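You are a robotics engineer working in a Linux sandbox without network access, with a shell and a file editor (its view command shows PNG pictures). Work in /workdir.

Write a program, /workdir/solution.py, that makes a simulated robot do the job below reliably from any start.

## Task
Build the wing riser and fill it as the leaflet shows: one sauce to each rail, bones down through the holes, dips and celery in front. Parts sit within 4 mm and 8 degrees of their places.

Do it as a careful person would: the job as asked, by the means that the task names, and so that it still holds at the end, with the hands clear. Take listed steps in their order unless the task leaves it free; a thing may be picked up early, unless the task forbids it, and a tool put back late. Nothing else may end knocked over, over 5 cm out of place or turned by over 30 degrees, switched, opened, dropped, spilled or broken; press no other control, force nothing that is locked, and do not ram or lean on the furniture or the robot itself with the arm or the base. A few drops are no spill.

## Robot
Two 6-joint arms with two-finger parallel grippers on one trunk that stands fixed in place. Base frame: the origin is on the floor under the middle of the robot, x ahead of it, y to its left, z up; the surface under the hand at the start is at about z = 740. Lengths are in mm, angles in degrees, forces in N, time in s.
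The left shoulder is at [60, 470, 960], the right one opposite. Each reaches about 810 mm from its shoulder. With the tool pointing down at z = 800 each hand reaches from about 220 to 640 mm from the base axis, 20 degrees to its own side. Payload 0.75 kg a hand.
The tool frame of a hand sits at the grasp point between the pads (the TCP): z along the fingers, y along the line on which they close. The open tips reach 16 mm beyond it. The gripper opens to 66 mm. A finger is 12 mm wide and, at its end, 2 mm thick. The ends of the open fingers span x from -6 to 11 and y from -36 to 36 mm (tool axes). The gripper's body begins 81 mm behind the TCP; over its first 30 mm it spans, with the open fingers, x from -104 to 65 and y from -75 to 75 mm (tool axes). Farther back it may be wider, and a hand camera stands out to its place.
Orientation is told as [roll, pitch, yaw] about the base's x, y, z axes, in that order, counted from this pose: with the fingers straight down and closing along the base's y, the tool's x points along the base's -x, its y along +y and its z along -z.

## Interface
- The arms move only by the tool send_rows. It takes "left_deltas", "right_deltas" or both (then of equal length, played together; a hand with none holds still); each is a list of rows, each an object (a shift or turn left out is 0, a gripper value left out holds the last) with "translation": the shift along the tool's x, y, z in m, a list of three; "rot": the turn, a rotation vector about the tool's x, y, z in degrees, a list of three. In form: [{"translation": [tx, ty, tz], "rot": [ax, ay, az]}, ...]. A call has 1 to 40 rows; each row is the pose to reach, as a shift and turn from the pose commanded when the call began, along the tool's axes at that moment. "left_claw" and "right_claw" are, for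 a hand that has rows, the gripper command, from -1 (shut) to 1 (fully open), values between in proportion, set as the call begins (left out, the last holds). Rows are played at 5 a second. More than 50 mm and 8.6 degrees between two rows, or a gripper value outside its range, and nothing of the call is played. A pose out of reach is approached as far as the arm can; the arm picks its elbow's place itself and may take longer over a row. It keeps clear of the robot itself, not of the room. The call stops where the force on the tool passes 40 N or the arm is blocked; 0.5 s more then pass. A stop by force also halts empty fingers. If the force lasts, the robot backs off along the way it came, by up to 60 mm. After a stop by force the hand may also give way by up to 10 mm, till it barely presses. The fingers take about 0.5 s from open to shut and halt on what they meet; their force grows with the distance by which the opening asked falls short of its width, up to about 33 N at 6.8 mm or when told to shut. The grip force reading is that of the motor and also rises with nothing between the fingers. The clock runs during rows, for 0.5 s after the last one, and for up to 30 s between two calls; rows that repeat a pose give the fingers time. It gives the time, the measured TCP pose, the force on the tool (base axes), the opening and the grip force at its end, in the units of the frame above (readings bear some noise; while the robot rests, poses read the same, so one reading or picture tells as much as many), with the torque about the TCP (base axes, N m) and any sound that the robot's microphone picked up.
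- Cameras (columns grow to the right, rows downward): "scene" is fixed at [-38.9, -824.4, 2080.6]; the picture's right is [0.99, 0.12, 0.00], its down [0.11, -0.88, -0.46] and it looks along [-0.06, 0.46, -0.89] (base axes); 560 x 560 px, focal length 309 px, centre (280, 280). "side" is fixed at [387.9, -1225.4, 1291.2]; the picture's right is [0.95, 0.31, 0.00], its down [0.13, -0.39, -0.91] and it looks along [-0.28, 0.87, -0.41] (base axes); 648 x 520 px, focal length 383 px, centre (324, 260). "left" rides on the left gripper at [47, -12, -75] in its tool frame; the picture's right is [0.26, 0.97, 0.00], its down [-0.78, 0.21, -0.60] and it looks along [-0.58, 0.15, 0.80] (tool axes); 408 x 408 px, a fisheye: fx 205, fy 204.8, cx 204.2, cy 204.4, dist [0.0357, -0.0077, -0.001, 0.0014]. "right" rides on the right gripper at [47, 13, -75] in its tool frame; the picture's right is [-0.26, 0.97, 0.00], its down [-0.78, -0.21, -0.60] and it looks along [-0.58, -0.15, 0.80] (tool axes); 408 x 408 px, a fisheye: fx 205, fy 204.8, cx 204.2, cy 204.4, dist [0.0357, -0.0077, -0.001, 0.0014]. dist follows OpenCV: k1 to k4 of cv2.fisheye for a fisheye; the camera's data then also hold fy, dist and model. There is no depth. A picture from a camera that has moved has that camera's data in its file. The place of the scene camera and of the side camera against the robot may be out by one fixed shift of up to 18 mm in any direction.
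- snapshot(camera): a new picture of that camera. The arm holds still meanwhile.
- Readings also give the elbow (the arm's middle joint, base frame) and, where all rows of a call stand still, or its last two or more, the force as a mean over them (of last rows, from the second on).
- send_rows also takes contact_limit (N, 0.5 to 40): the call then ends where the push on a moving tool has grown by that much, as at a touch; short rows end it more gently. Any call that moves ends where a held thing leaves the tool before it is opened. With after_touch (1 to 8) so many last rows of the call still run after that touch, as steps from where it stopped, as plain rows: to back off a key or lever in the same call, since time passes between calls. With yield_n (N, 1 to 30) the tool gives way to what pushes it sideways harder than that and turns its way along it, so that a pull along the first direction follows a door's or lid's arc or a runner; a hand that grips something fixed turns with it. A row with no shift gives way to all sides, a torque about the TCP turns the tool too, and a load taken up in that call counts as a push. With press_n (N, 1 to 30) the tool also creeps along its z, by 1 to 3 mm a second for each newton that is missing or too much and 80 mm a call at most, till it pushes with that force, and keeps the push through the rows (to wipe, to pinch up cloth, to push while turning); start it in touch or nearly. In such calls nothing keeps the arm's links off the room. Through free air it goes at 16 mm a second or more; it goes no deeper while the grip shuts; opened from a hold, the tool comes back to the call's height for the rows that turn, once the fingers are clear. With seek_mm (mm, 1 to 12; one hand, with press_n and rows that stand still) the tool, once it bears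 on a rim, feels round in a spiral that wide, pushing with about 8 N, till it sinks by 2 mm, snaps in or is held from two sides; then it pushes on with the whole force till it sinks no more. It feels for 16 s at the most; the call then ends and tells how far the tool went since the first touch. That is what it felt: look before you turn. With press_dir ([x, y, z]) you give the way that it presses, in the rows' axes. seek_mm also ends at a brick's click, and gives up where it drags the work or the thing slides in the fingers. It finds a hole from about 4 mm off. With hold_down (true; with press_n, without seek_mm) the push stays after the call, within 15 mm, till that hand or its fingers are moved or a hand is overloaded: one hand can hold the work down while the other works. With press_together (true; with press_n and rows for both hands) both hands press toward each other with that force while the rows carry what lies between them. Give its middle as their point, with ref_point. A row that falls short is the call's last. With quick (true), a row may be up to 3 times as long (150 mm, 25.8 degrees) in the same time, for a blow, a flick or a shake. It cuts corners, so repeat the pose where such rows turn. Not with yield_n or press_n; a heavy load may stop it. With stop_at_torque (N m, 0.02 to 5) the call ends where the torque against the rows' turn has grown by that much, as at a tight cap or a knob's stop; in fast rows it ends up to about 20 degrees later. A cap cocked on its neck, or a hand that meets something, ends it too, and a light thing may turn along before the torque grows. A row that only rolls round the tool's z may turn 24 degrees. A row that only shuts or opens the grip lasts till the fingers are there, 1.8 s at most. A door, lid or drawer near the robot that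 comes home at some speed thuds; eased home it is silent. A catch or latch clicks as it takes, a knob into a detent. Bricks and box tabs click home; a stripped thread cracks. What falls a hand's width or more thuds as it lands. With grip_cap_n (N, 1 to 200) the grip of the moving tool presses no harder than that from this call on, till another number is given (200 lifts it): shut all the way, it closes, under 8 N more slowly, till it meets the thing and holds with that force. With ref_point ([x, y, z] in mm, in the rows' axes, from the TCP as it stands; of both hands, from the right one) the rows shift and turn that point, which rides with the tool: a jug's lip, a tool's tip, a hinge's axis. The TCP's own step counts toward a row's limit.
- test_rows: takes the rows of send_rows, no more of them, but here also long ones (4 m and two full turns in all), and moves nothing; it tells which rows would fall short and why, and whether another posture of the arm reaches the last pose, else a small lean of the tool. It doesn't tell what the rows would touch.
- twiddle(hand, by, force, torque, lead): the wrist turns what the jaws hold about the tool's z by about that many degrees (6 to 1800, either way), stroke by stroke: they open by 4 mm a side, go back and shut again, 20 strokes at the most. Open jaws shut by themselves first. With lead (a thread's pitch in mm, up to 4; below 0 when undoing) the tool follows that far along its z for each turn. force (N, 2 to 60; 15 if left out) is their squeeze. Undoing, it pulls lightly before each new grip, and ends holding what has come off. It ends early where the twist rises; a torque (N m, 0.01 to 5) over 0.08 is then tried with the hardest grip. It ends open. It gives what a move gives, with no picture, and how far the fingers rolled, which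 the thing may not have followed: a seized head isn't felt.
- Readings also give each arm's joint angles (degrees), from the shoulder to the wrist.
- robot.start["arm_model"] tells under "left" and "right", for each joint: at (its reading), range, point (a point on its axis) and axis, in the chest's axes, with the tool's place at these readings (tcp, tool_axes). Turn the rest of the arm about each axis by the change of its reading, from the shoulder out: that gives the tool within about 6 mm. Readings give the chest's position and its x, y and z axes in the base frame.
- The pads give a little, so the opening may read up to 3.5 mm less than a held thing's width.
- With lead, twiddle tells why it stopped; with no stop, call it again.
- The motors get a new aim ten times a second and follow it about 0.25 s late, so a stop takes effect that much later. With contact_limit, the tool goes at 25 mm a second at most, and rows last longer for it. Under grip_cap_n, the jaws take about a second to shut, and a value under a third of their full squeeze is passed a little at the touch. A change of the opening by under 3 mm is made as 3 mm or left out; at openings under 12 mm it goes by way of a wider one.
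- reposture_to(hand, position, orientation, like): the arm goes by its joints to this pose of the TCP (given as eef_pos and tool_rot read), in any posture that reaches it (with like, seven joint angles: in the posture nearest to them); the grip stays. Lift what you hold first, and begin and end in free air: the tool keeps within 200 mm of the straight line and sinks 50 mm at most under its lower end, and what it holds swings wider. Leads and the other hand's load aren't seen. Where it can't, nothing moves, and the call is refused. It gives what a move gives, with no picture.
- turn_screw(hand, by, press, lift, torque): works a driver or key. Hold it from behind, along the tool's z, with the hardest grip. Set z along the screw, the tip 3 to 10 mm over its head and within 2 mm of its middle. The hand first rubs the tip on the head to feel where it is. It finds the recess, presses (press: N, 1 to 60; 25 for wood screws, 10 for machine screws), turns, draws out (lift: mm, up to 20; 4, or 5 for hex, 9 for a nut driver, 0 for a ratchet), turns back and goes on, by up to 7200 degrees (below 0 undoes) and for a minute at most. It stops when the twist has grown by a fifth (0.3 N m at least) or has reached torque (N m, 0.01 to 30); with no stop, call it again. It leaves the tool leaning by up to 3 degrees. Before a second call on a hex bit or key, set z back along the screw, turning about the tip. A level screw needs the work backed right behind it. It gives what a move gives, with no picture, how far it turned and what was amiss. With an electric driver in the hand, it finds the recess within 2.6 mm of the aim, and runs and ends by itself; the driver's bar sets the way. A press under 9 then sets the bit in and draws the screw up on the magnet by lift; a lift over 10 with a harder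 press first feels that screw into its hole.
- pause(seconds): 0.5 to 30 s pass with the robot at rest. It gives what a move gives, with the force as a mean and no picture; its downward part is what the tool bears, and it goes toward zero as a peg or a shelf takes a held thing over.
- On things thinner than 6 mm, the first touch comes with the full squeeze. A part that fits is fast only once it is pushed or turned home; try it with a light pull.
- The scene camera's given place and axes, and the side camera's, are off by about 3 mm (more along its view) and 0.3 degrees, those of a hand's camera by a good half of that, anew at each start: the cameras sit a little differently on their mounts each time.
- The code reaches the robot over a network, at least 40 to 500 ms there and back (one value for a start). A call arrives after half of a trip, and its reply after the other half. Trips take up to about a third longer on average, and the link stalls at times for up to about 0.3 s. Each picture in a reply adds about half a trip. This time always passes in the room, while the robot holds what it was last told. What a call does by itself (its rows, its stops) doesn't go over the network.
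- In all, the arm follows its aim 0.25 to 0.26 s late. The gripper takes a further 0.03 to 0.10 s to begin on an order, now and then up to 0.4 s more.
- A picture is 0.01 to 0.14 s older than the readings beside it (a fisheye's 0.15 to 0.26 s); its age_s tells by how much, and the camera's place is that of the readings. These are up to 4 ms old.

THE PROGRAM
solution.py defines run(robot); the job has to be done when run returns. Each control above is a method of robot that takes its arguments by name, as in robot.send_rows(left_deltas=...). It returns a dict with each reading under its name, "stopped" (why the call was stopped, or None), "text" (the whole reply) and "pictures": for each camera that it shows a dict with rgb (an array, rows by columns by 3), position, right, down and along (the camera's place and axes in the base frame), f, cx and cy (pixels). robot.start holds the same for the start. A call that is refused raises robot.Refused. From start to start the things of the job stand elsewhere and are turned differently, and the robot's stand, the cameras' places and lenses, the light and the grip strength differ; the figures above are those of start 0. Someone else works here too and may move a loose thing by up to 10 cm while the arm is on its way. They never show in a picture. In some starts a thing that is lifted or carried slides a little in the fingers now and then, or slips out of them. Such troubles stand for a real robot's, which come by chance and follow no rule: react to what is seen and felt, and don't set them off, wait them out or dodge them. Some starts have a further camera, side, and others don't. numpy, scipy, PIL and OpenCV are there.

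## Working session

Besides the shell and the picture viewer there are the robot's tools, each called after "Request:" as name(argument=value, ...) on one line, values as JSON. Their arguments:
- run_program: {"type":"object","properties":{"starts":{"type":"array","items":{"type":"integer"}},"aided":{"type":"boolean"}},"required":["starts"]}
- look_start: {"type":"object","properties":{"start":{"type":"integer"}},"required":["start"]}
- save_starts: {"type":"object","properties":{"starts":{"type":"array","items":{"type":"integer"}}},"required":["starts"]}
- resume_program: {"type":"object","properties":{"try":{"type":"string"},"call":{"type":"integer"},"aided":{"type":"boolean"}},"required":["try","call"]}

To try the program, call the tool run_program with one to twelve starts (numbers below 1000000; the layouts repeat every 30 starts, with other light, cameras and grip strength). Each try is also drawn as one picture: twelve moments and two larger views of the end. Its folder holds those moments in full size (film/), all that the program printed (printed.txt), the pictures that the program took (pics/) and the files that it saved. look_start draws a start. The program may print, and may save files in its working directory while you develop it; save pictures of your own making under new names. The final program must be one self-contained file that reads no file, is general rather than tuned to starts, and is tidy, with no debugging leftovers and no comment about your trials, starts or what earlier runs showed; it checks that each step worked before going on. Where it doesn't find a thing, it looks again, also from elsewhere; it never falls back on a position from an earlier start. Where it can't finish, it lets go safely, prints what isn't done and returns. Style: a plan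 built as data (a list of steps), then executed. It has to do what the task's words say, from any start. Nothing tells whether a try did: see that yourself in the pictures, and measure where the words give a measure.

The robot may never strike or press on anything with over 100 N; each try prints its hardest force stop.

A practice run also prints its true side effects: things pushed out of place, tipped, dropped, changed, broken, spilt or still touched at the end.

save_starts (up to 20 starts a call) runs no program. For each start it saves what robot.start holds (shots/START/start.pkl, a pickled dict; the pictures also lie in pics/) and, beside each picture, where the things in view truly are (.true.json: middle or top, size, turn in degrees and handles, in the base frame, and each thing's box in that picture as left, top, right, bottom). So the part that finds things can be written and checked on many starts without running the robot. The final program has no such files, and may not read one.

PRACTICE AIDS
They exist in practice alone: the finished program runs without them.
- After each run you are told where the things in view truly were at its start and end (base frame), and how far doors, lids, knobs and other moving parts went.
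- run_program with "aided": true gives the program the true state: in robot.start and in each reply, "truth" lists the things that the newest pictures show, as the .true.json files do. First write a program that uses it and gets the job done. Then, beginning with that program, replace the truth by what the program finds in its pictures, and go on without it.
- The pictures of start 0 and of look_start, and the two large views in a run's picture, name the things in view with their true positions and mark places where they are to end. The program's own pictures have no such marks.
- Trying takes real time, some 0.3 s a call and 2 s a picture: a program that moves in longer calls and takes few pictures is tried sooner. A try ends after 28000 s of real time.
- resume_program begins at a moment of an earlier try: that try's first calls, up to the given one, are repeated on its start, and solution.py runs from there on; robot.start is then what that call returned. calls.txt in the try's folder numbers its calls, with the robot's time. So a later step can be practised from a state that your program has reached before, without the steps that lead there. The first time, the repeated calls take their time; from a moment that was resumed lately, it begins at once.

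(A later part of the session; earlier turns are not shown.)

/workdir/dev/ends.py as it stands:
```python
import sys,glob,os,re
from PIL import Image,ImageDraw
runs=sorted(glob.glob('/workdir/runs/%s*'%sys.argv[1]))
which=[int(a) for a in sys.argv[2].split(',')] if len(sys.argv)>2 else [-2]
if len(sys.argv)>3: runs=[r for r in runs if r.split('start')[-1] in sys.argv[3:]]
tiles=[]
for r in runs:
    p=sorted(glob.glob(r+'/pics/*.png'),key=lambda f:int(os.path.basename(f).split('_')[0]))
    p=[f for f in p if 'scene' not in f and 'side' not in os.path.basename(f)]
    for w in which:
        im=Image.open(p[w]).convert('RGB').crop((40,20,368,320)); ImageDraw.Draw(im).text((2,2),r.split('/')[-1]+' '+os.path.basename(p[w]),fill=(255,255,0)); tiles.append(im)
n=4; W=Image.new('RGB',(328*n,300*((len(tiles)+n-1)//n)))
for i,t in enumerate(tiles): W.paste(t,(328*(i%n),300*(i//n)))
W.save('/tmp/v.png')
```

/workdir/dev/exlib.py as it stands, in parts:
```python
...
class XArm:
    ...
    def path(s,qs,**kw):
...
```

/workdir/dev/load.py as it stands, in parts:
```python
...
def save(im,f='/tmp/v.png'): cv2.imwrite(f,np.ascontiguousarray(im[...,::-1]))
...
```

Request:
run_program(starts=[330,331,332,333,334,335,336,337,338,339,340,341])

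```text
start 330: the program ran to its end; ended at 1977 s after 1243 calls; force stops 0; side effects: none; picture: runs/041_start330/film.png
truly, at the start (base frame, mm): wing riser board middle [499.0, 7.0, 752.0], turned -93.0 degrees; drip pan middle [415.0, 268.0, 752.0], turned -90.0 degrees; stepped side middle [419.0, 427.0, 802.0], turned -90.0 degrees; stepped side middle [419.0, 383.0, 802.0], turned -90.0 degrees; wing rail middle [520.0, 315.0, 757.0], turned -90.0 degrees; buffalo chicken lollipop middle [501.0, -248.0, 760.0], turned -92.0 degrees; buffalo chicken lollipop middle [599.0, -312.0, 760.0], turned -92.0 degrees; buffalo chicken lollipop middle [404.0, -184.0, 760.0], turned -92.0 degrees; wing rail middle [576.0, 315.0, 757.0], turned -90.0 degrees; barbecue chicken lollipop middle [603.0, -192.0, 760.0], turned -92.0 degrees; barbecue chicken lollipop middle [401.0, -244.0, 760.0], turned -92.0 degrees; barbecue chicken lollipop middle [499.0, -308.0, 760.0], turned -92.0 degrees; wing rail middle [632.0, 315.0, 757.0], turned -90.0 degrees; lemon chicken lollipop middle [399.0, -304.0, 760.0], turned -92.0 degrees; lemon chicken lollipop middle [503.0, -188.0, 760.0], turned -92.0 degrees; lemon chicken lollipop middle [601.0, -251.0, 760.0], turned -92.0 degrees
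truly, at the end (base frame, mm): wing riser board middle [502.0, 10.0, 752.0], turned -93.0 degrees; drip pan middle [542.0, 8.0, 768.0], turned 87.0 degrees; stepped side middle [538.0, -90.0, 806.0], turned -93.0 degrees; stepped side middle [547.0, 106.0, 806.0], turned -93.0 degrees; wing rail middle [497.0, 11.0, 815.0], turned 87.0 degrees; buffalo chicken lollipop middle [498.0, 11.0, 817.0], turned -89.0 degrees; buffalo chicken lollipop middle [500.0, 69.0, 817.0], turned -7.0 degrees; buffalo chicken lollipop middle [494.0, -47.0, 817.0], turned -91.0 degrees; wing rail middle [543.0, 8.0, 835.0], turned -92.0 degrees; barbecue chicken lollipop middle [546.0, 66.0, 837.0], turned 130.0 degrees; barbecue chicken lollipop middle [541.0, -50.0, 837.0], turned -93.0 degrees; barbecue chicken lollipop middle [543.0, 8.0, 837.0], turned -81.0 degrees; wing rail middle [589.0, 5.0, 855.0], turned -93.0 degrees; lemon chicken lollipop middle [587.0, -52.0, 857.0], turned -93.0 degrees; lemon chicken lollipop middle [589.0, 6.0, 857.0], turned -92.0 degrees; lemon chicken lollipop middle [593.0, 64.0, 857.0], turned -63.0 degrees
The wing riser is built and filled.

start 331: the program ran to its end; ended at 1597 s after 1354 calls; force stops 0; side effects: none; picture: runs/041_start331/film.png
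truly, at the start (base frame, mm): wing riser board middle [508.0, -34.0, 752.0], turned -89.0 degrees; drip pan middle [419.0, 222.0, 752.0], turned -90.0 degrees; stepped side middle [424.0, 381.0, 802.0], turned -90.0 degrees; stepped side middle [424.0, 337.0, 802.0], turned -90.0 degrees; wing rail middle [525.0, 269.0, 757.0], turned -90.0 degrees; buffalo chicken lollipop middle [508.0, -312.0, 760.0], turned -95.0 degrees; buffalo chicken lollipop middle [602.0, -380.0, 760.0], turned -95.0 degrees; buffalo chicken lollipop middle [414.0, -243.0, 760.0], turned -95.0 degrees; wing rail middle [581.0, 268.0, 757.0], turned -90.0 degrees; barbecue chicken lollipop middle [613.0, -260.0, 760.0], turned -95.0 degrees; barbecue chicken lollipop middle [408.0, -303.0, 760.0], turned -95.0 degrees; barbecue chicken lollipop middle [503.0, -371.0, 760.0], turned -95.0 degrees; wing rail middle [637.0, 268.0, 757.0], turned -90.0 degrees; lemon chicken lollipop middle [403.0, -362.0, 760.0], turned -95.0 degrees; lemon chicken lollipop middle [513.0, -251.0, 760.0], turned -95.0 degrees; lemon chicken lollipop middle [608.0, -320.0, 760.0], turned -95.0 degrees
truly, at the end (base frame, mm): wing riser board middle [512.0, -29.0, 752.0], turned -89.0 degrees; drip pan middle [553.0, -29.0, 768.0], turned 92.0 degrees; stepped side middle [551.0, 70.0, 806.0], turned -89.0 degrees; stepped side middle [555.0, -126.0, 806.0], turned -89.0 degrees; wing rail middle [507.0, -30.0, 815.0], turned -89.0 degrees; buffalo chicken lollipop middle [507.0, -29.0, 817.0], turned -91.0 degrees; buffalo chicken lollipop middle [506.0, 28.0, 817.0], turned -44.0 degrees; buffalo chicken lollipop middle [508.0, -87.0, 817.0], turned -101.0 degrees; wing rail middle [554.0, -29.0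, 835.0], turned -89.0 degrees; barbecue chicken lollipop middle [553.0, 29.0, 837.0], turned 142.0 degrees; barbecue chicken lollipop middle [555.0, -87.0, 837.0], turned -89.0 degrees; barbecue chicken lollipop middle [554.0, -29.0, 837.0], turned -45.0 degrees; wing rail middle [599.0, -29.0, 855.0], turned -89.0 degrees; lemon chicken lollipop middle [599.0, -87.0, 857.0], turned -88.0 degrees; lemon chicken lollipop middle [599.0, -28.0, 857.0], turned -91.0 degrees; lemon chicken lollipop middle [599.0, 29.0, 857.0], turned 119.0 degrees
The wing riser is built and filled.

start 332: the program ran to its end; ended at 1678 s after 1348 calls; force stops 0; side effects: none; picture: runs/041_start332/film.png
truly, at the start (base frame, mm): wing riser board middle [502.0, 53.0, 752.0], turned -91.0 degrees; drip pan middle [415.0, 318.0, 752.0], turned -90.0 degrees; stepped side middle [419.0, 477.0, 802.0], turned -90.0 degrees; stepped side middle [419.0, 433.0, 802.0], turned -90.0 degrees; wing rail middle [520.0, 365.0, 757.0], turned -90.0 degrees; buffalo chicken lollipop middle [496.0, -206.0, 760.0], turned -92.0 degrees; buffalo chicken lollipop middle [594.0, -269.0, 760.0], turned -92.0 degrees; buffalo chicken lollipop middle [398.0, -143.0, 760.0], turned -92.0 degrees; wing rail middle [576.0, 365.0, 757.0], turned -90.0 degrees; barbecue chicken lollipop middle [598.0, -149.0, 760.0], turned -92.0 degrees; barbecue chicken lollipop middle [396.0, -202.0, 760.0], turned -92.0 degrees; barbecue chicken lollipop middle [494.0, -265.0, 760.0], turned -92.0 degrees; wing rail middle [632.0, 365.0, 757.0], turned -90.0 degrees; lemon chicken lollipop middle [394.0, -262.0, 760.0], turned -92.0 degrees; lemon chicken lollipop middle [498.0, -145.0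, 760.0], turned -92.0 degrees; lemon chicken lollipop middle [596.0, -209.0, 760.0], turned -92.0 degrees
truly, at the end (base frame, mm): wing riser board middle [504.0, 54.0, 752.0], turned -90.0 degrees; drip pan middle [545.0, 54.0, 768.0], turned 90.0 degrees; stepped side middle [545.0, 152.0, 806.0], turned -90.0 degrees; stepped side middle [544.0, -44.0, 806.0], turned -90.0 degrees; wing rail middle [498.0, 54.0, 815.0], turned -91.0 degrees; buffalo chicken lollipop middle [499.0, 54.0, 817.0], turned -77.0 degrees; buffalo chicken lollipop middle [500.0, 112.0, 817.0], turned 3.0 degrees; buffalo chicken lollipop middle [498.0, -4.0, 817.0], turned -93.0 degrees; wing rail middle [544.0, 55.0, 835.0], turned -90.0 degrees; barbecue chicken lollipop middle [545.0, 113.0, 837.0], turned 138.0 degrees; barbecue chicken lollipop middle [544.0, -3.0, 837.0], turned -91.0 degrees; barbecue chicken lollipop middle [544.0, 55.0, 837.0], turned -81.0 degrees; wing rail middle [590.0, 53.0, 855.0], turned -90.0 degrees; lemon chicken lollipop middle [590.0, -5.0, 857.0], turned -74.0 degrees; lemon chicken lollipop middle [590.0, 53.0, 857.0], turned 132.0 degrees; lemon chicken lollipop middle [590.0, 111.0, 857.0], turned 107.0 degrees
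The wing riser is built and filled.

start 333: the program ran to its end; ended at 1500 s after 1120 calls; force stops 0; side effects: none; picture: runs/041_start333/film.png
truly, at the start (base frame, mm): wing riser board middle [516.0, -4.0, 752.0], turned -90.0 degrees; drip pan middle [415.0, 268.0, 752.0], turned -90.0 degrees; stepped side middle [419.0, 427.0, 802.0], turned -90.0 degrees; stepped side middle [419.0, 383.0, 802.0], turned -90.0 degrees; wing rail middle [520.0, 315.0, 757.0], turned -90.0 degrees; buffalo chicken lollipop middle [505.0, -251.0, 760.0], turned -91.0 degrees; buffalo chicken lollipop middle [603.0, -313.0, 760.0], turned -91.0 degrees; buffalo chicken lollipop middle [406.0, -189.0, 760.0], turned -91.0 degrees; wing rail middle [576.0, 315.0, 757.0], turned -90.0 degrees; barbecue chicken lollipop middle [606.0, -193.0, 760.0], turned -91.0 degrees; barbecue chicken lollipop middle [404.0, -248.0, 760.0], turned -91.0 degrees; barbecue chicken lollipop middle [503.0, -311.0, 760.0], turned -91.0 degrees; wing rail middle [632.0, 315.0, 757.0], turned -90.0 degrees; lemon chicken lollipop middle [403.0, -308.0, 760.0], turned -91.0 degrees; lemon chicken lollipop middle [506.0, -191.0, 760.0], turned -91.0 degrees; lemon chicken lollipop middle [604.0, -253.0, 760.0], turned -91.0 degrees
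truly, at the end (base frame, mm): wing riser board middle [517.0, -4.0, 752.0], turned -90.0 degrees; drip pan middle [557.0, -5.0, 768.0], turned 90.0 degrees; stepped side middle [558.0, 94.0, 806.0], turned -90.0 degrees; stepped side middle [557.0, -102.0, 806.0], turned -90.0 degrees; wing rail middle [512.0, -3.0, 815.0], turned 90.0 degrees; buffalo chicken lollipop middle [513.0, -3.0, 817.0], turned -89.0 degrees; buffalo chicken lollipop middle [513.0, 55.0, 817.0], turned -36.0 degrees; buffalo chicken lollipop middle [512.0, -61.0, 817.0], turned -90.0 degrees; wing rail middle [558.0, -4.0, 835.0], turned -90.0 degrees; barbecue chicken lollipop middle [559.0, 54.0, 837.0], turned 148.0 degrees; barbecue chicken lollipop middle [558.0, -61.0, 837.0], turned -91.0 degrees; barbecue chicken lollipop middle [559.0, -4.0, 837.0], turned -89.0 degrees; wing rail middle [603.0, -5.0, 855.0], turned -90.0 degrees; lemon chicken lollipop middle [603.0, -63.0, 857.0], turned -90.0 degrees; lemon chicken lollipop middle [603.0, -4.0, 857.0], turned -89.0 degrees; lemon chicken lollipop middle [603.0, 53.0, 857.0], turned 167.0 degrees
The wing riser is built and filled.

start 334: the program ran to its end; ended at 2775 s after 1534 calls; force stops 0; side effects: none; picture: runs/041_start334/film.png
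truly, at the start (base frame, mm): wing riser board middle [502.0, 3.0, 752.0], turned -179.0 degrees; drip pan middle [415.0, 268.0, 752.0], turned -90.0 degrees; stepped side middle [419.0, 427.0, 802.0], turned -90.0 degrees; stepped side middle [419.0, 383.0, 802.0], turned -90.0 degrees; wing rail middle [520.0, 315.0, 757.0], turned -90.0 degrees; buffalo chicken lollipop middle [506.0, -249.0, 760.0], turned -90.0 degrees; buffalo chicken lollipop middle [606.0, -308.0, 760.0], turned -90.0 degrees; buffalo chicken lollipop middle [405.0, -190.0, 760.0], turned -90.0 degrees; wing rail middle [576.0, 315.0, 757.0], turned -90.0 degrees; barbecue chicken lollipop middle [605.0, -188.0, 760.0], turned -90.0 degrees; barbecue chicken lollipop middle [406.0, -249.0, 760.0], turned -90.0 degrees; barbecue chicken lollipop middle [506.0, -309.0, 760.0], turned -90.0 degrees; wing rail middle [632.0, 315.0, 757.0], turned -90.0 degrees; lemon chicken lollipop middle [406.0, -309.0, 760.0], turned -90.0 degrees; lemon chicken lollipop middle [505.0, -189.0, 760.0], turned -90.0 degrees; lemon chicken lollipop middle [606.0, -248.0, 760.0], turned -90.0 degrees
truly, at the end (base frame, mm): wing riser board middle [503.0, 3.0, 752.0], turned -179.0 degrees; drip pan middle [504.0, -36.0, 768.0], turned 2.0 degrees; stepped side middle [602.0, -35.0, 806.0], turned -179.0 degrees; stepped side middle [406.0, -39.0, 806.0], turned -179.0 degrees; wing rail middle [503.0, 8.0, 815.0], turned 1.0 degrees; buffalo chicken lollipop middle [503.0, 8.0, 817.0], turned -73.0 degrees; buffalo chicken lollipop middle [560.0, 10.0, 817.0], turned -55.0 degrees; buffalo chicken lollipop middle [446.0, 7.0, 817.0], turned -92.0 degrees; wing rail middle [505.0, -38.0, 835.0], turned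 1.0 degrees; barbecue chicken lollipop middle [564.0, -37.0, 837.0], turned 128.0 degrees; barbecue chicken lollipop middle [446.0, -39.0, 837.0], turned 91.0 degrees; barbecue chicken lollipop middle [506.0, -38.0, 837.0], turned 112.0 degrees; wing rail middle [505.0, -83.0, 855.0], turned -179.0 degrees; lemon chicken lollipop middle [447.0, -83.0, 857.0], turned -130.0 degrees; lemon chicken lollipop middle [506.0, -83.0, 857.0], turned 139.0 degrees; lemon chicken lollipop middle [564.0, -82.0, 857.0], turned 2.0 degrees
The wing riser is built and filled.

start 335: the program ran to its end; ended at 1842 s after 1229 calls; force stops 0; side effects: none; picture: runs/041_start335/film.png
truly, at the start (base frame, mm): wing riser board middle [512.0, 10.0, 752.0], turned -90.0 degrees; drip pan middle [415.0, 268.0, 752.0], turned -90.0 degrees; stepped side middle [419.0, 427.0, 802.0], turned -90.0 degrees; stepped side middle [419.0, 383.0, 802.0], turned -90.0 degrees; wing rail middle [520.0, 315.0, 757.0], turned -90.0 degrees; buffalo chicken lollipop middle [501.0, -263.0, 760.0], turned -85.0 degrees; buffalo chicken lollipop middle [605.0, -314.0, 760.0], turned -85.0 degrees; buffalo chicken lollipop middle [396.0, -211.0, 760.0], turned -85.0 degrees; wing rail middle [576.0, 315.0, 757.0], turned -90.0 degrees; barbecue chicken lollipop middle [596.0, -195.0, 760.0], turned -85.0 degrees; barbecue chicken lollipop middle [401.0, -270.0, 760.0], turned -85.0 degrees; barbecue chicken lollipop middle [505.0, -322.0, 760.0], turned -85.0 degrees; wing rail middle [632.0, 315.0, 757.0], turned -90.0 degrees; lemon chicken lollipop middle [406.0, -330.0, 760.0], turned -85.0 degrees; lemon chicken lollipop middle [496.0, -202.0, 760.0], turned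 -85.0 degrees; lemon chicken lollipop middle [600.0, -254.0, 760.0], turned -85.0 degrees
truly, at the end (base frame, mm): wing riser board middle [513.0, 10.0, 752.0], turned -90.0 degrees; drip pan middle [553.0, 10.0, 768.0], turned 91.0 degrees; stepped side middle [553.0, -88.0, 806.0], turned -90.0 degrees; stepped side middle [553.0, 108.0, 806.0], turned -90.0 degrees; wing rail middle [508.0, 9.0, 815.0], turned -90.0 degrees; buffalo chicken lollipop middle [508.0, 9.0, 817.0], turned -77.0 degrees; buffalo chicken lollipop middle [508.0, 67.0, 817.0], turned -38.0 degrees; buffalo chicken lollipop middle [508.0, -49.0, 817.0], turned -90.0 degrees; wing rail middle [554.0, 9.0, 835.0], turned -90.0 degrees; barbecue chicken lollipop middle [554.0, 67.0, 837.0], turned -17.0 degrees; barbecue chicken lollipop middle [554.0, -48.0, 837.0], turned -90.0 degrees; barbecue chicken lollipop middle [554.0, 10.0, 837.0], turned -79.0 degrees; wing rail middle [598.0, 10.0, 855.0], turned -90.0 degrees; lemon chicken lollipop middle [598.0, -47.0, 857.0], turned -90.0 degrees; lemon chicken lollipop middle [598.0, 11.0, 857.0], turned -78.0 degrees; lemon chicken lollipop middle [598.0, 68.0, 857.0], turned 165.0 degrees
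The wing riser is built and filled.

start 336: the program ran to its end; ended at 1788 s after 1235 calls; force stops 0; side effects: none; picture: runs/041_start336/film.png
truly, at the start (base frame, mm): wing riser board middle [486.0, 22.0, 752.0], turned -90.0 degrees; drip pan middle [415.0, 268.0, 752.0], turned -90.0 degrees; stepped side middle [419.0, 427.0, 802.0], turned -90.0 degrees; stepped side middle [419.0, 383.0, 802.0], turned -90.0 degrees; wing rail middle [520.0, 315.0, 757.0], turned -90.0 degrees; buffalo chicken lollipop middle [494.0, -265.0, 760.0], turned -92.0 degrees; buffalo chicken lollipop middle [593.0, -328.0, 760.0], turned -92.0 degrees; buffalo chicken lollipop middle [396.0, -202.0, 760.0], turned -92.0 degrees; wing rail middle [576.0, 315.0, 757.0], turned -90.0 degrees; barbecue chicken lollipop middle [596.0, -208.0, 760.0], turned -92.0 degrees; barbecue chicken lollipop middle [394.0, -262.0, 760.0], turned -92.0 degrees; barbecue chicken lollipop middle [493.0, -325.0, 760.0], turned -92.0 degrees; wing rail middle [632.0, 315.0, 757.0], turned -90.0 degrees; lemon chicken lollipop middle [393.0, -322.0, 760.0], turned -92.0 degrees; lemon chicken lollipop middle [496.0, -205.0, 760.0], turned -92.0 degrees; lemon chicken lollipop middle [594.0, -267.0, 760.0], turned -92.0 degrees
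truly, at the end (base frame, mm): wing riser board middle [488.0, 23.0, 752.0], turned -90.0 degrees; drip pan middle [528.0, 23.0, 768.0], turned 91.0 degrees; stepped side middle [528.0, 122.0, 806.0], turned -90.0 degrees; stepped side middle [529.0, -74.0, 806.0], turned -90.0 degrees; wing rail middle [483.0, 23.0, 815.0], turned 90.0 degrees; buffalo chicken lollipop middle [483.0, 23.0, 817.0], turned -88.0 degrees; buffalo chicken lollipop middle [483.0, 81.0, 817.0], turned 174.0 degrees; buffalo chicken lollipop middle [482.0, -35.0, 817.0], turned -92.0 degrees; wing rail middle [529.0, 24.0, 835.0], turned -90.0 degrees; barbecue chicken lollipop middle [529.0, 82.0, 837.0], turned 142.0 degrees; barbecue chicken lollipop middle [530.0, -33.0, 837.0], turned -90.0 degrees; barbecue chicken lollipop middle [530.0, 24.0, 837.0], turned -87.0 degrees; wing rail middle [574.0, 24.0, 855.0], turned -90.0 degrees; lemon chicken lollipop middle [574.0, -34.0, 857.0], turned -90.0 degrees; lemon chicken lollipop middle [574.0, 24.0, 857.0], turned -90.0 degrees; lemon chicken lollipop middle [573.0, 82.0, 857.0], turned 110.0 degrees
The wing riser is built and filled.

start 337: the program ran to its end; ended at 1548 s after 1278 calls; force stops 0; side effects: none; picture: runs/041_start337/film.png
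truly, at the start (base frame, mm): wing riser board middle [512.0, 10.0, 752.0], turned -90.0 degrees; drip pan middle [411.0, 277.0, 752.0], turned -93.0 degrees; stepped side middle [423.0, 436.0, 802.0], turned -93.0 degrees; stepped side middle [421.0, 392.0, 802.0], turned -93.0 degrees; wing rail middle [518.0, 319.0, 757.0], turned -93.0 degrees; buffalo chicken lollipop middle [497.0, -240.0, 760.0], turned -88.0 degrees; buffalo chicken lollipop middle [599.0, -297.0, 760.0], turned -88.0 degrees; buffalo chicken lollipop middle [395.0, -183.0, 760.0], turned -88.0 degrees; wing rail middle [574.0, 316.0, 757.0], turned -93.0 degrees; barbecue chicken lollipop middle [595.0, -177.0, 760.0], turned -88.0 degrees; barbecue chicken lollipop middle [397.0, -243.0, 760.0], turned -88.0 degrees; barbecue chicken lollipop middle [499.0, -299.0, 760.0], turned -88.0 degrees; wing rail middle [630.0, 313.0, 757.0], turned -93.0 degrees; lemon chicken lollipop middle [399.0, -303.0, 760.0], turned -88.0 degrees; lemon chicken lollipop middle [495.0, -180.0, 760.0], turned -88.0 degrees; lemon chicken lollipop middle [597.0, -236.0, 760.0], turned -88.0 degrees
truly, at the end (base frame, mm): wing riser board middle [513.0, 9.0, 752.0], turned -90.0 degrees; drip pan middle [553.0, 9.0, 768.0], turned 91.0 degrees; stepped side middle [554.0, -89.0, 806.0], turned -90.0 degrees; stepped side middle [552.0, 107.0, 806.0], turned -89.0 degrees; wing rail middle [508.0, 8.0, 815.0], turned -90.0 degrees; buffalo chicken lollipop middle [509.0, 9.0, 817.0], turned -77.0 degrees; buffalo chicken lollipop middle [507.0, 66.0, 817.0], turned -35.0 degrees; buffalo chicken lollipop middle [508.0, -50.0, 817.0], turned -88.0 degrees; wing rail middle [554.0, 9.0, 835.0], turned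 -90.0 degrees; barbecue chicken lollipop middle [553.0, 67.0, 837.0], turned -17.0 degrees; barbecue chicken lollipop middle [555.0, -49.0, 837.0], turned -91.0 degrees; barbecue chicken lollipop middle [555.0, 9.0, 837.0], turned -87.0 degrees; wing rail middle [599.0, 10.0, 855.0], turned -89.0 degrees; lemon chicken lollipop middle [601.0, -49.0, 857.0], turned -97.0 degrees; lemon chicken lollipop middle [599.0, 10.0, 857.0], turned -88.0 degrees; lemon chicken lollipop middle [598.0, 68.0, 857.0], turned 137.0 degrees
The wing riser is built and filled.

start 338: the program ran to its end; ended at 1561 s after 1277 calls; force stops 0; side effects: none; picture: runs/041_start338/film.png
truly, at the start (base frame, mm): wing riser board middle [503.0, 13.0, 752.0], turned -88.0 degrees; drip pan middle [415.0, 268.0, 752.0], turned -90.0 degrees; stepped side middle [419.0, 427.0, 802.0], turned -90.0 degrees; stepped side middle [419.0, 383.0, 802.0], turned -90.0 degrees; wing rail middle [520.0, 315.0, 757.0], turned -90.0 degrees; buffalo chicken lollipop middle [510.0, -243.0, 760.0], turned -91.0 degrees; buffalo chicken lollipop middle [609.0, -305.0, 760.0], turned -91.0 degrees; buffalo chicken lollipop middle [411.0, -182.0, 760.0], turned -91.0 degrees; wing rail middle [576.0, 315.0, 757.0], turned -90.0 degrees; barbecue chicken lollipop middle [611.0, -185.0, 760.0], turned -91.0 degrees; barbecue chicken lollipop middle [410.0, -241.0, 760.0], turned -91.0 degrees; barbecue chicken lollipop middle [509.0, -303.0, 760.0], turned -91.0 degrees; wing rail middle [632.0, 315.0, 757.0], turned -90.0 degrees; lemon chicken lollipop middle [409.0, -301.0, 760.0], turned -91.0 degrees; lemon chicken lollipop middle [511.0, -183.0, 760.0], turned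 -91.0 degrees; lemon chicken lollipop middle [610.0, -245.0, 760.0], turned -91.0 degrees
truly, at the end (base frame, mm): wing riser board middle [505.0, 14.0, 752.0], turned -88.0 degrees; drip pan middle [544.0, 15.0, 768.0], turned 93.0 degrees; stepped side middle [541.0, 114.0, 806.0], turned -88.0 degrees; stepped side middle [549.0, -82.0, 806.0], turned -88.0 degrees; wing rail middle [500.0, 14.0, 815.0], turned 92.0 degrees; buffalo chicken lollipop middle [501.0, 14.0, 817.0], turned -85.0 degrees; buffalo chicken lollipop middle [498.0, 72.0, 817.0], turned -34.0 degrees; buffalo chicken lollipop middle [503.0, -44.0, 817.0], turned -86.0 degrees; wing rail middle [546.0, 16.0, 835.0], turned -88.0 degrees; barbecue chicken lollipop middle [544.0, 74.0, 837.0], turned -4.0 degrees; barbecue chicken lollipop middle [548.0, -42.0, 837.0], turned -79.0 degrees; barbecue chicken lollipop middle [546.0, 16.0, 837.0], turned -75.0 degrees; wing rail middle [591.0, 18.0, 855.0], turned -88.0 degrees; lemon chicken lollipop middle [594.0, -40.0, 857.0], turned -86.0 degrees; lemon chicken lollipop middle [592.0, 18.0, 857.0], turned 123.0 degrees; lemon chicken lollipop middle [588.0, 75.0, 857.0], turned 121.0 degrees
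The wing riser is built and filled.

start 339: the program ran to its end; ended at 1744 s after 1115 calls; force stops 0; side effects: none; picture: runs/041_start339/film.png
truly, at the start (base frame, mm): wing riser board middle [484.0, 15.0, 752.0], turned -88.0 degrees; drip pan middle [421.0, 271.0, 752.0], turned -90.0 degrees; stepped side middle [426.0, 430.0, 802.0], turned -90.0 degrees; stepped side middle [426.0, 386.0, 802.0], turned -90.0 degrees; wing rail middle [526.0, 317.0, 757.0], turned -90.0 degrees; buffalo chicken lollipop middle [507.0, -255.0, 760.0], turned -88.0 degrees; buffalo chicken lollipop middle [609.0, -311.0, 760.0], turned -88.0 degrees; buffalo chicken lollipop middle [404.0, -199.0, 760.0], turned -88.0 degrees; wing rail middle [582.0, 317.0, 757.0], turned -90.0 degrees; barbecue chicken lollipop middle [604.0, -191.0, 760.0], turned -88.0 degrees; barbecue chicken lollipop middle [407.0, -259.0, 760.0], turned -88.0 degrees; barbecue chicken lollipop middle [509.0, -314.0, 760.0], turned -88.0 degrees; wing rail middle [638.0, 316.0, 757.0], turned -90.0 degrees; lemon chicken lollipop middle [409.0, -319.0, 760.0], turned -88.0 degrees; lemon chicken lollipop middle [504.0, -195.0, 760.0], turned -88.0 degrees; lemon chicken lollipop middle [607.0, -250.0, 760.0], turned -88.0 degrees
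truly, at the end (base frame, mm): wing riser board middle [486.0, 15.0, 752.0], turned -88.0 degrees; drip pan middle [526.0, 17.0, 768.0], turned 92.0 degrees; stepped side middle [530.0, -82.0, 806.0], turned -88.0 degrees; stepped side middle [522.0, 114.0, 806.0], turned -88.0 degrees; wing rail middle [480.0, 15.0, 815.0], turned -88.0 degrees; buffalo chicken lollipop middle [481.0, 15.0, 817.0], turned -86.0 degrees; buffalo chicken lollipop middle [479.0, 73.0, 817.0], turned -23.0 degrees; buffalo chicken lollipop middle [483.0, -43.0, 817.0], turned -85.0 degrees; wing rail middle [527.0, 16.0, 835.0], turned -88.0 degrees; barbecue chicken lollipop middle [524.0, 74.0, 837.0], turned -2.0 degrees; barbecue chicken lollipop middle [529.0, -42.0, 837.0], turned -88.0 degrees; barbecue chicken lollipop middle [527.0, 16.0, 837.0], turned -86.0 degrees; wing rail middle [572.0, 18.0, 855.0], turned -88.0 degrees; lemon chicken lollipop middle [575.0, -40.0, 857.0], turned -88.0 degrees; lemon chicken lollipop middle [572.0, 18.0, 857.0], turned -91.0 degrees; lemon chicken lollipop middle [570.0, 76.0, 857.0], turned -70.0 degrees
The wing riser is built and filled.

start 340: the program ran to its end; ended at 1880 s after 1253 calls; force stops 0; side effects: none; picture: runs/041_start340/film.png
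truly, at the start (base frame, mm): wing riser board middle [512.0, 10.0, 752.0], turned -90.0 degrees; drip pan middle [415.0, 268.0, 752.0], turned -90.0 degrees; stepped side middle [419.0, 427.0, 802.0], turned -90.0 degrees; stepped side middle [419.0, 383.0, 802.0], turned -90.0 degrees; wing rail middle [520.0, 315.0, 757.0], turned -90.0 degrees; buffalo chicken lollipop middle [492.0, -238.0, 760.0], turned -90.0 degrees; buffalo chicken lollipop middle [592.0, -299.0, 760.0], turned -90.0 degrees; buffalo chicken lollipop middle [393.0, -178.0, 760.0], turned -90.0 degrees; wing rail middle [576.0, 315.0, 757.0], turned -90.0 degrees; barbecue chicken lollipop middle [593.0, -179.0, 760.0], turned -90.0 degrees; barbecue chicken lollipop middle [392.0, -237.0, 760.0], turned -90.0 degrees; barbecue chicken lollipop middle [492.0, -298.0, 760.0], turned -90.0 degrees; wing rail middle [632.0, 315.0, 757.0], turned -90.0 degrees; lemon chicken lollipop middle [392.0, -297.0, 760.0], turned -90.0 degrees; lemon chicken lollipop middle [493.0, -178.0, 760.0], turned -90.0 degrees; lemon chicken lollipop middle [592.0, -239.0, 760.0], turned -90.0 degrees
truly, at the end (base frame, mm): wing riser board middle [512.0, 10.0, 752.0], turned -90.0 degrees; drip pan middle [552.0, 11.0, 768.0], turned 91.0 degrees; stepped side middle [553.0, -88.0, 806.0], turned -90.0 degrees; stepped side middle [553.0, 108.0, 806.0], turned -90.0 degrees; wing rail middle [508.0, 10.0, 815.0], turned -90.0 degrees; buffalo chicken lollipop middle [508.0, 11.0, 817.0], turned -87.0 degrees; buffalo chicken lollipop middle [508.0, 68.0, 817.0], turned -39.0 degrees; buffalo chicken lollipop middle [508.0, -48.0, 817.0], turned -89.0 degrees; wing rail middle [553.0, 10.0, 835.0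], turned -90.0 degrees; barbecue chicken lollipop middle [554.0, 68.0, 837.0], turned -5.0 degrees; barbecue chicken lollipop middle [553.0, -48.0, 837.0], turned -78.0 degrees; barbecue chicken lollipop middle [553.0, 10.0, 837.0], turned -75.0 degrees; wing rail middle [600.0, 10.0, 855.0], turned -90.0 degrees; lemon chicken lollipop middle [600.0, -48.0, 857.0], turned -100.0 degrees; lemon chicken lollipop middle [600.0, 10.0, 857.0], turned -91.0 degrees; lemon chicken lollipop middle [601.0, 68.0, 857.0], turned -53.0 degrees
The wing riser is built and filled.

start 341: the program ran to its end; ended at 1916 s after 1217 calls; force stops 0; side effects: none; picture: runs/041_start341/film.png
truly, at the start (base frame, mm): wing riser board middle [448.0, 109.0, 752.0], turned -92.0 degrees; drip pan middle [365.0, 368.0, 752.0], turned -90.0 degrees; stepped side middle [369.0, 527.0, 802.0], turned -90.0 degrees; stepped side middle [369.0, 483.0, 802.0], turned -90.0 degrees; wing rail middle [470.0, 415.0, 757.0], turned -90.0 degrees; buffalo chicken lollipop middle [455.0, -159.0, 760.0], turned -89.0 degrees; buffalo chicken lollipop middle [556.0, -216.0, 760.0], turned -89.0 degrees; buffalo chicken lollipop middle [353.0, -101.0, 760.0], turned -89.0 degrees; wing rail middle [526.0, 415.0, 757.0], turned -90.0 degrees; barbecue chicken lollipop middle [553.0, -96.0, 760.0], turned -89.0 degrees; barbecue chicken lollipop middle [355.0, -161.0, 760.0], turned -89.0 degrees; barbecue chicken lollipop middle [456.0, -218.0, 760.0], turned -89.0 degrees; wing rail middle [582.0, 415.0, 757.0], turned -90.0 degrees; lemon chicken lollipop middle [356.0, -221.0, 760.0], turned -89.0 degrees; lemon chicken lollipop middle [453.0, -98.0, 760.0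], turned -89.0 degrees; lemon chicken lollipop middle [555.0, -156.0, 760.0], turned -89.0 degrees
truly, at the end (base frame, mm): wing riser board middle [452.0, 104.0, 752.0], turned -91.0 degrees; drip pan middle [493.0, 103.0, 768.0], turned 89.0 degrees; stepped side middle [494.0, 202.0, 806.0], turned -91.0 degrees; stepped side middle [490.0, 6.0, 806.0], turned -91.0 degrees; wing rail middle [447.0, 105.0, 815.0], turned -91.0 degrees; buffalo chicken lollipop middle [447.0, 106.0, 817.0], turned -79.0 degrees; buffalo chicken lollipop middle [448.0, 163.0, 817.0], turned -177.0 degrees; buffalo chicken lollipop middle [446.0, 48.0, 817.0], turned -89.0 degrees; wing rail middle [493.0, 103.0, 835.0], turned 89.0 degrees; barbecue chicken lollipop middle [494.0, 161.0, 837.0], turned 160.0 degrees; barbecue chicken lollipop middle [492.0, 46.0, 837.0], turned -85.0 degrees; barbecue chicken lollipop middle [493.0, 103.0, 837.0], turned 168.0 degrees; wing rail middle [538.0, 103.0, 855.0], turned -91.0 degrees; lemon chicken lollipop middle [538.0, 46.0, 857.0], turned -75.0 degrees; lemon chicken lollipop middle [538.0, 103.0, 857.0], turned 77.0 degrees; lemon chicken lollipop middle [540.0, 161.0, 857.0], turned 64.0 degrees
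The wing riser is built and filled.
```

```bash
cd /workdir && cp solution.py /tmp/final_041.py && python3 dev/ends.py 041 -1 && cp /tmp/v.png /tmp/v1.png && python3 dev/ends.py 041 -3 && ls runs/041_start330 runs/041_start330/film; cat /tmp/tol.py
```

```text
runs/041_start330:
calls.txt
film
film.png
pics
printed.txt
solution.py

runs/041_start330/film:
00_0s.png
01_54s.png
02_115s.png
03_193s.png
04_304s.png
05_469s.png
06_724s.png
07_893s.png
08_1106s.png
09_1371s.png
10_1690s.png
11_1977s.png
import pickle,sys,glob,numpy as np
np.set_printoptions(precision=1,suppress=True,linewidth=200)
for r in sorted(sum((glob.glob('/workdir/runs/%s*'%a) for a in sys.argv[1:]),[])):
    try: D=pickle.load(open(r+'/dump.pkl','rb'))
    except Exception as e: print(r,e); continue
    last={}
    T=None
    for d in D[-4:]:
        t=d['truth']; t=t['things'] if isinstance(t,dict) else t
        if T is None or len(t)>=len(T): T=t
    if r==sorted(glob.glob('/workdir/runs/%s*'%sys.argv[1]))[0]: print(T[0].keys(), T[5])
    b=[t for t in T if 'board' in t['name']][0]; a=np.radians(b['yaw']+90); R=np.array([[np.cos(a),np.sin(a)],[-np.sin(a),np.cos(a)]])
    out=[]
    for t in T:
        if t is b: continue
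        p=R@(np.array(t['centre'])-b['centre'])[:2]; z=t['centre'][2]
        if 'pan' in t['name']: n=(40,0,768)
        elif 'side' in t['name']: n=(40,98*np.sign(p[1]),806)
        else:
            k=round((p[0]-40)/46); n=(40+46*k,58*round(p[1]/58) if 'lolli' in t['name'] else 0,(837 if 'lolli' in t['name'] else 835)+20*k)
        out.append((t['name'].split()[-1][:3],np.linalg.norm(np.r_[p,z]-n),t['tilt']))
    print(r[-12:],len(T),' '.join('%s %.1f/%.0f'%o for o in out))
```

View /tmp/v1.png

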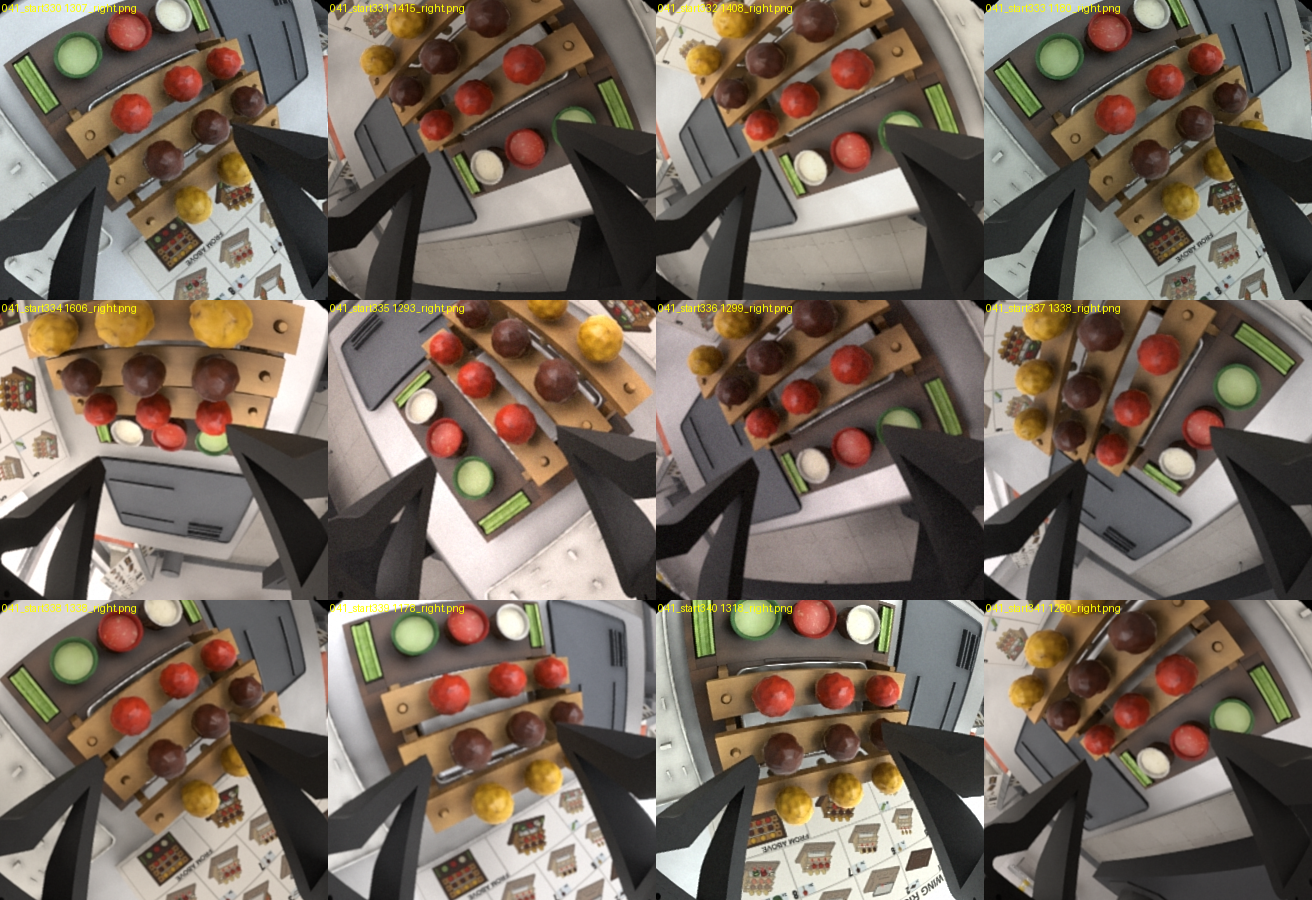

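View /tmp/v.png

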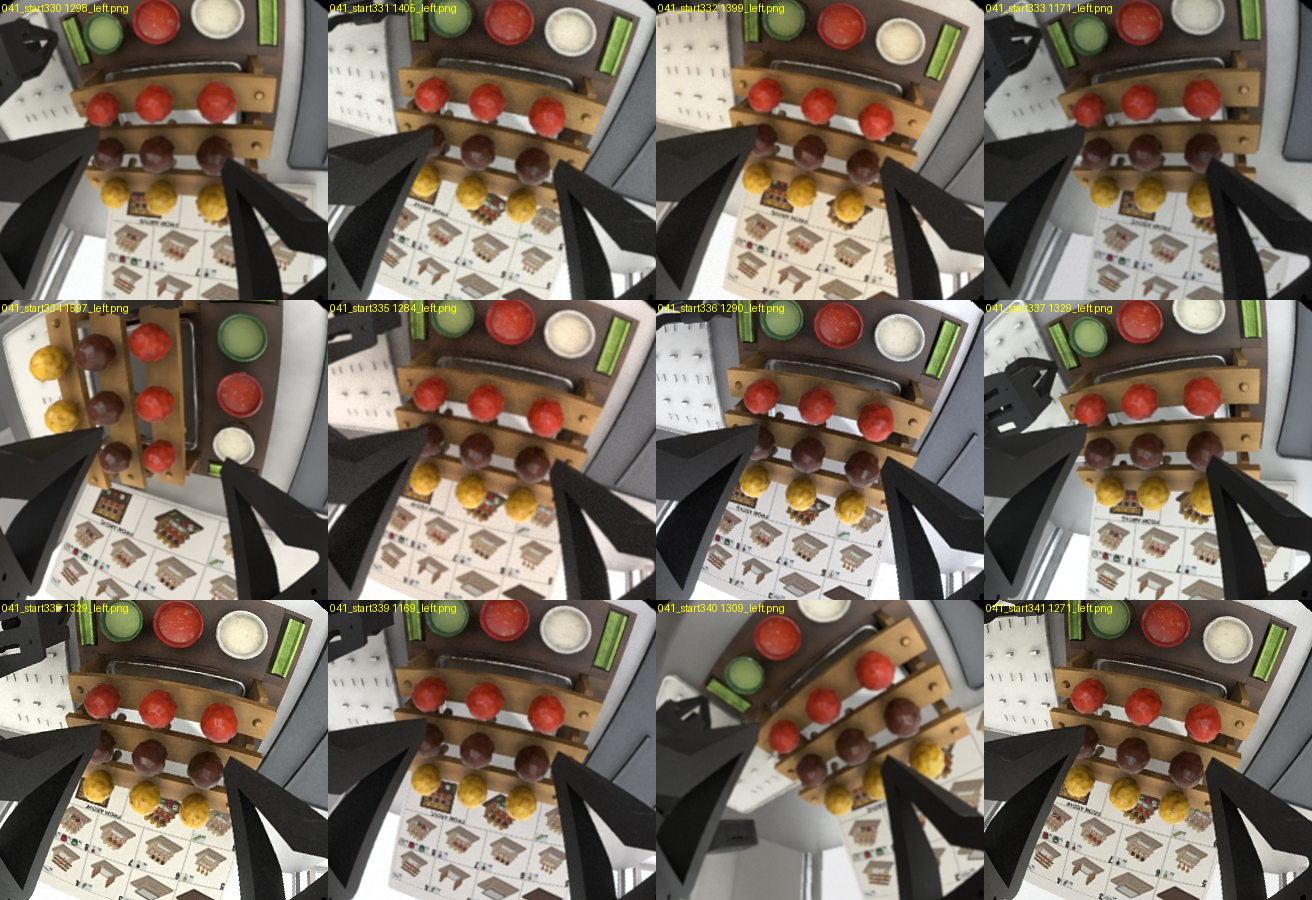

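```bash
cd /workdir && head -5 runs/041_start330/calls.txt | cut -c1-250; for r in runs/041_*; do echo $r $(grep -c -i "left the tool" $r/calls.txt) $(grep -c -i "stopped" $r/calls.txt) $(grep -c -i "thud" $r/calls.txt); done; python3 dev/ends.py 041 -4,-3,-2,-1 334
```

```text
1 0.9 s reposture_to
2 2.1 s reposture_to
3 2.6 s test_rows
4 6.0 s send_rows
5 6.4 s test_rows
runs/041_start330 0 0 0
runs/041_start331 0 0 0
runs/041_start332 0 0 0
runs/041_start333 0 0 0
runs/041_start334 0 0 0
runs/041_start335 0 0 0
runs/041_start336 0 0 0
runs/041_start337 0 0 0
runs/041_start338 0 0 0
runs/041_start339 0 0 0
runs/041_start340 0 0 0
runs/041_start341 0 0 0
```

View /workdir/runs/041_start334/film.png

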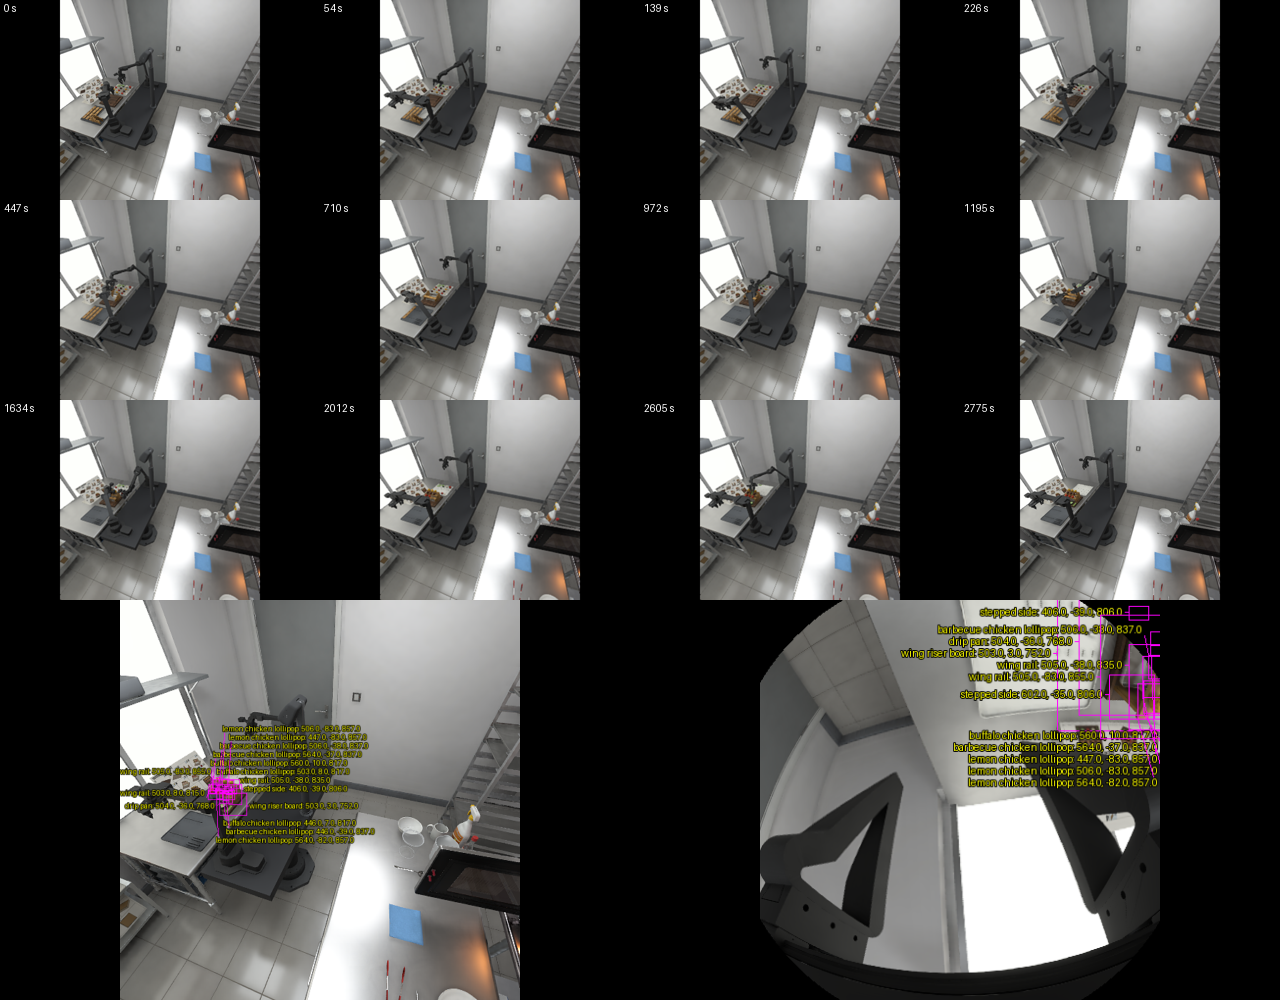

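```bash
cd /workdir && cat > /tmp/full.py <<'E'
import sys,glob,os
from PIL import Image
r=glob.glob('/workdir/runs/%s*start%s'%(sys.argv[1],sys.argv[2]))[0]
p=sorted(glob.glob(r+'/pics/*.png'),key=lambda f:int(os.path.basename(f).split('_')[0]))
p=[f for f in p if 'scene' not in f and 'side' not in os.path.basename(f)][-4:]
W=Image.new('RGB',(1224,1224))
for i,f in enumerate(p): W.paste(Image.open(f).convert('RGB').resize((612,612),Image.LANCZOS),(612*(i%2),612*(i//2)))
W.save('/tmp/v.png')
E
python3 /tmp/full.py 041 334; cut -d' ' -f4- runs/041_start334/calls.txt | sort | uniq -c
```

```text
      5 reposture_to
    703 send_rows
    585 snapshot
    241 test_rows
```

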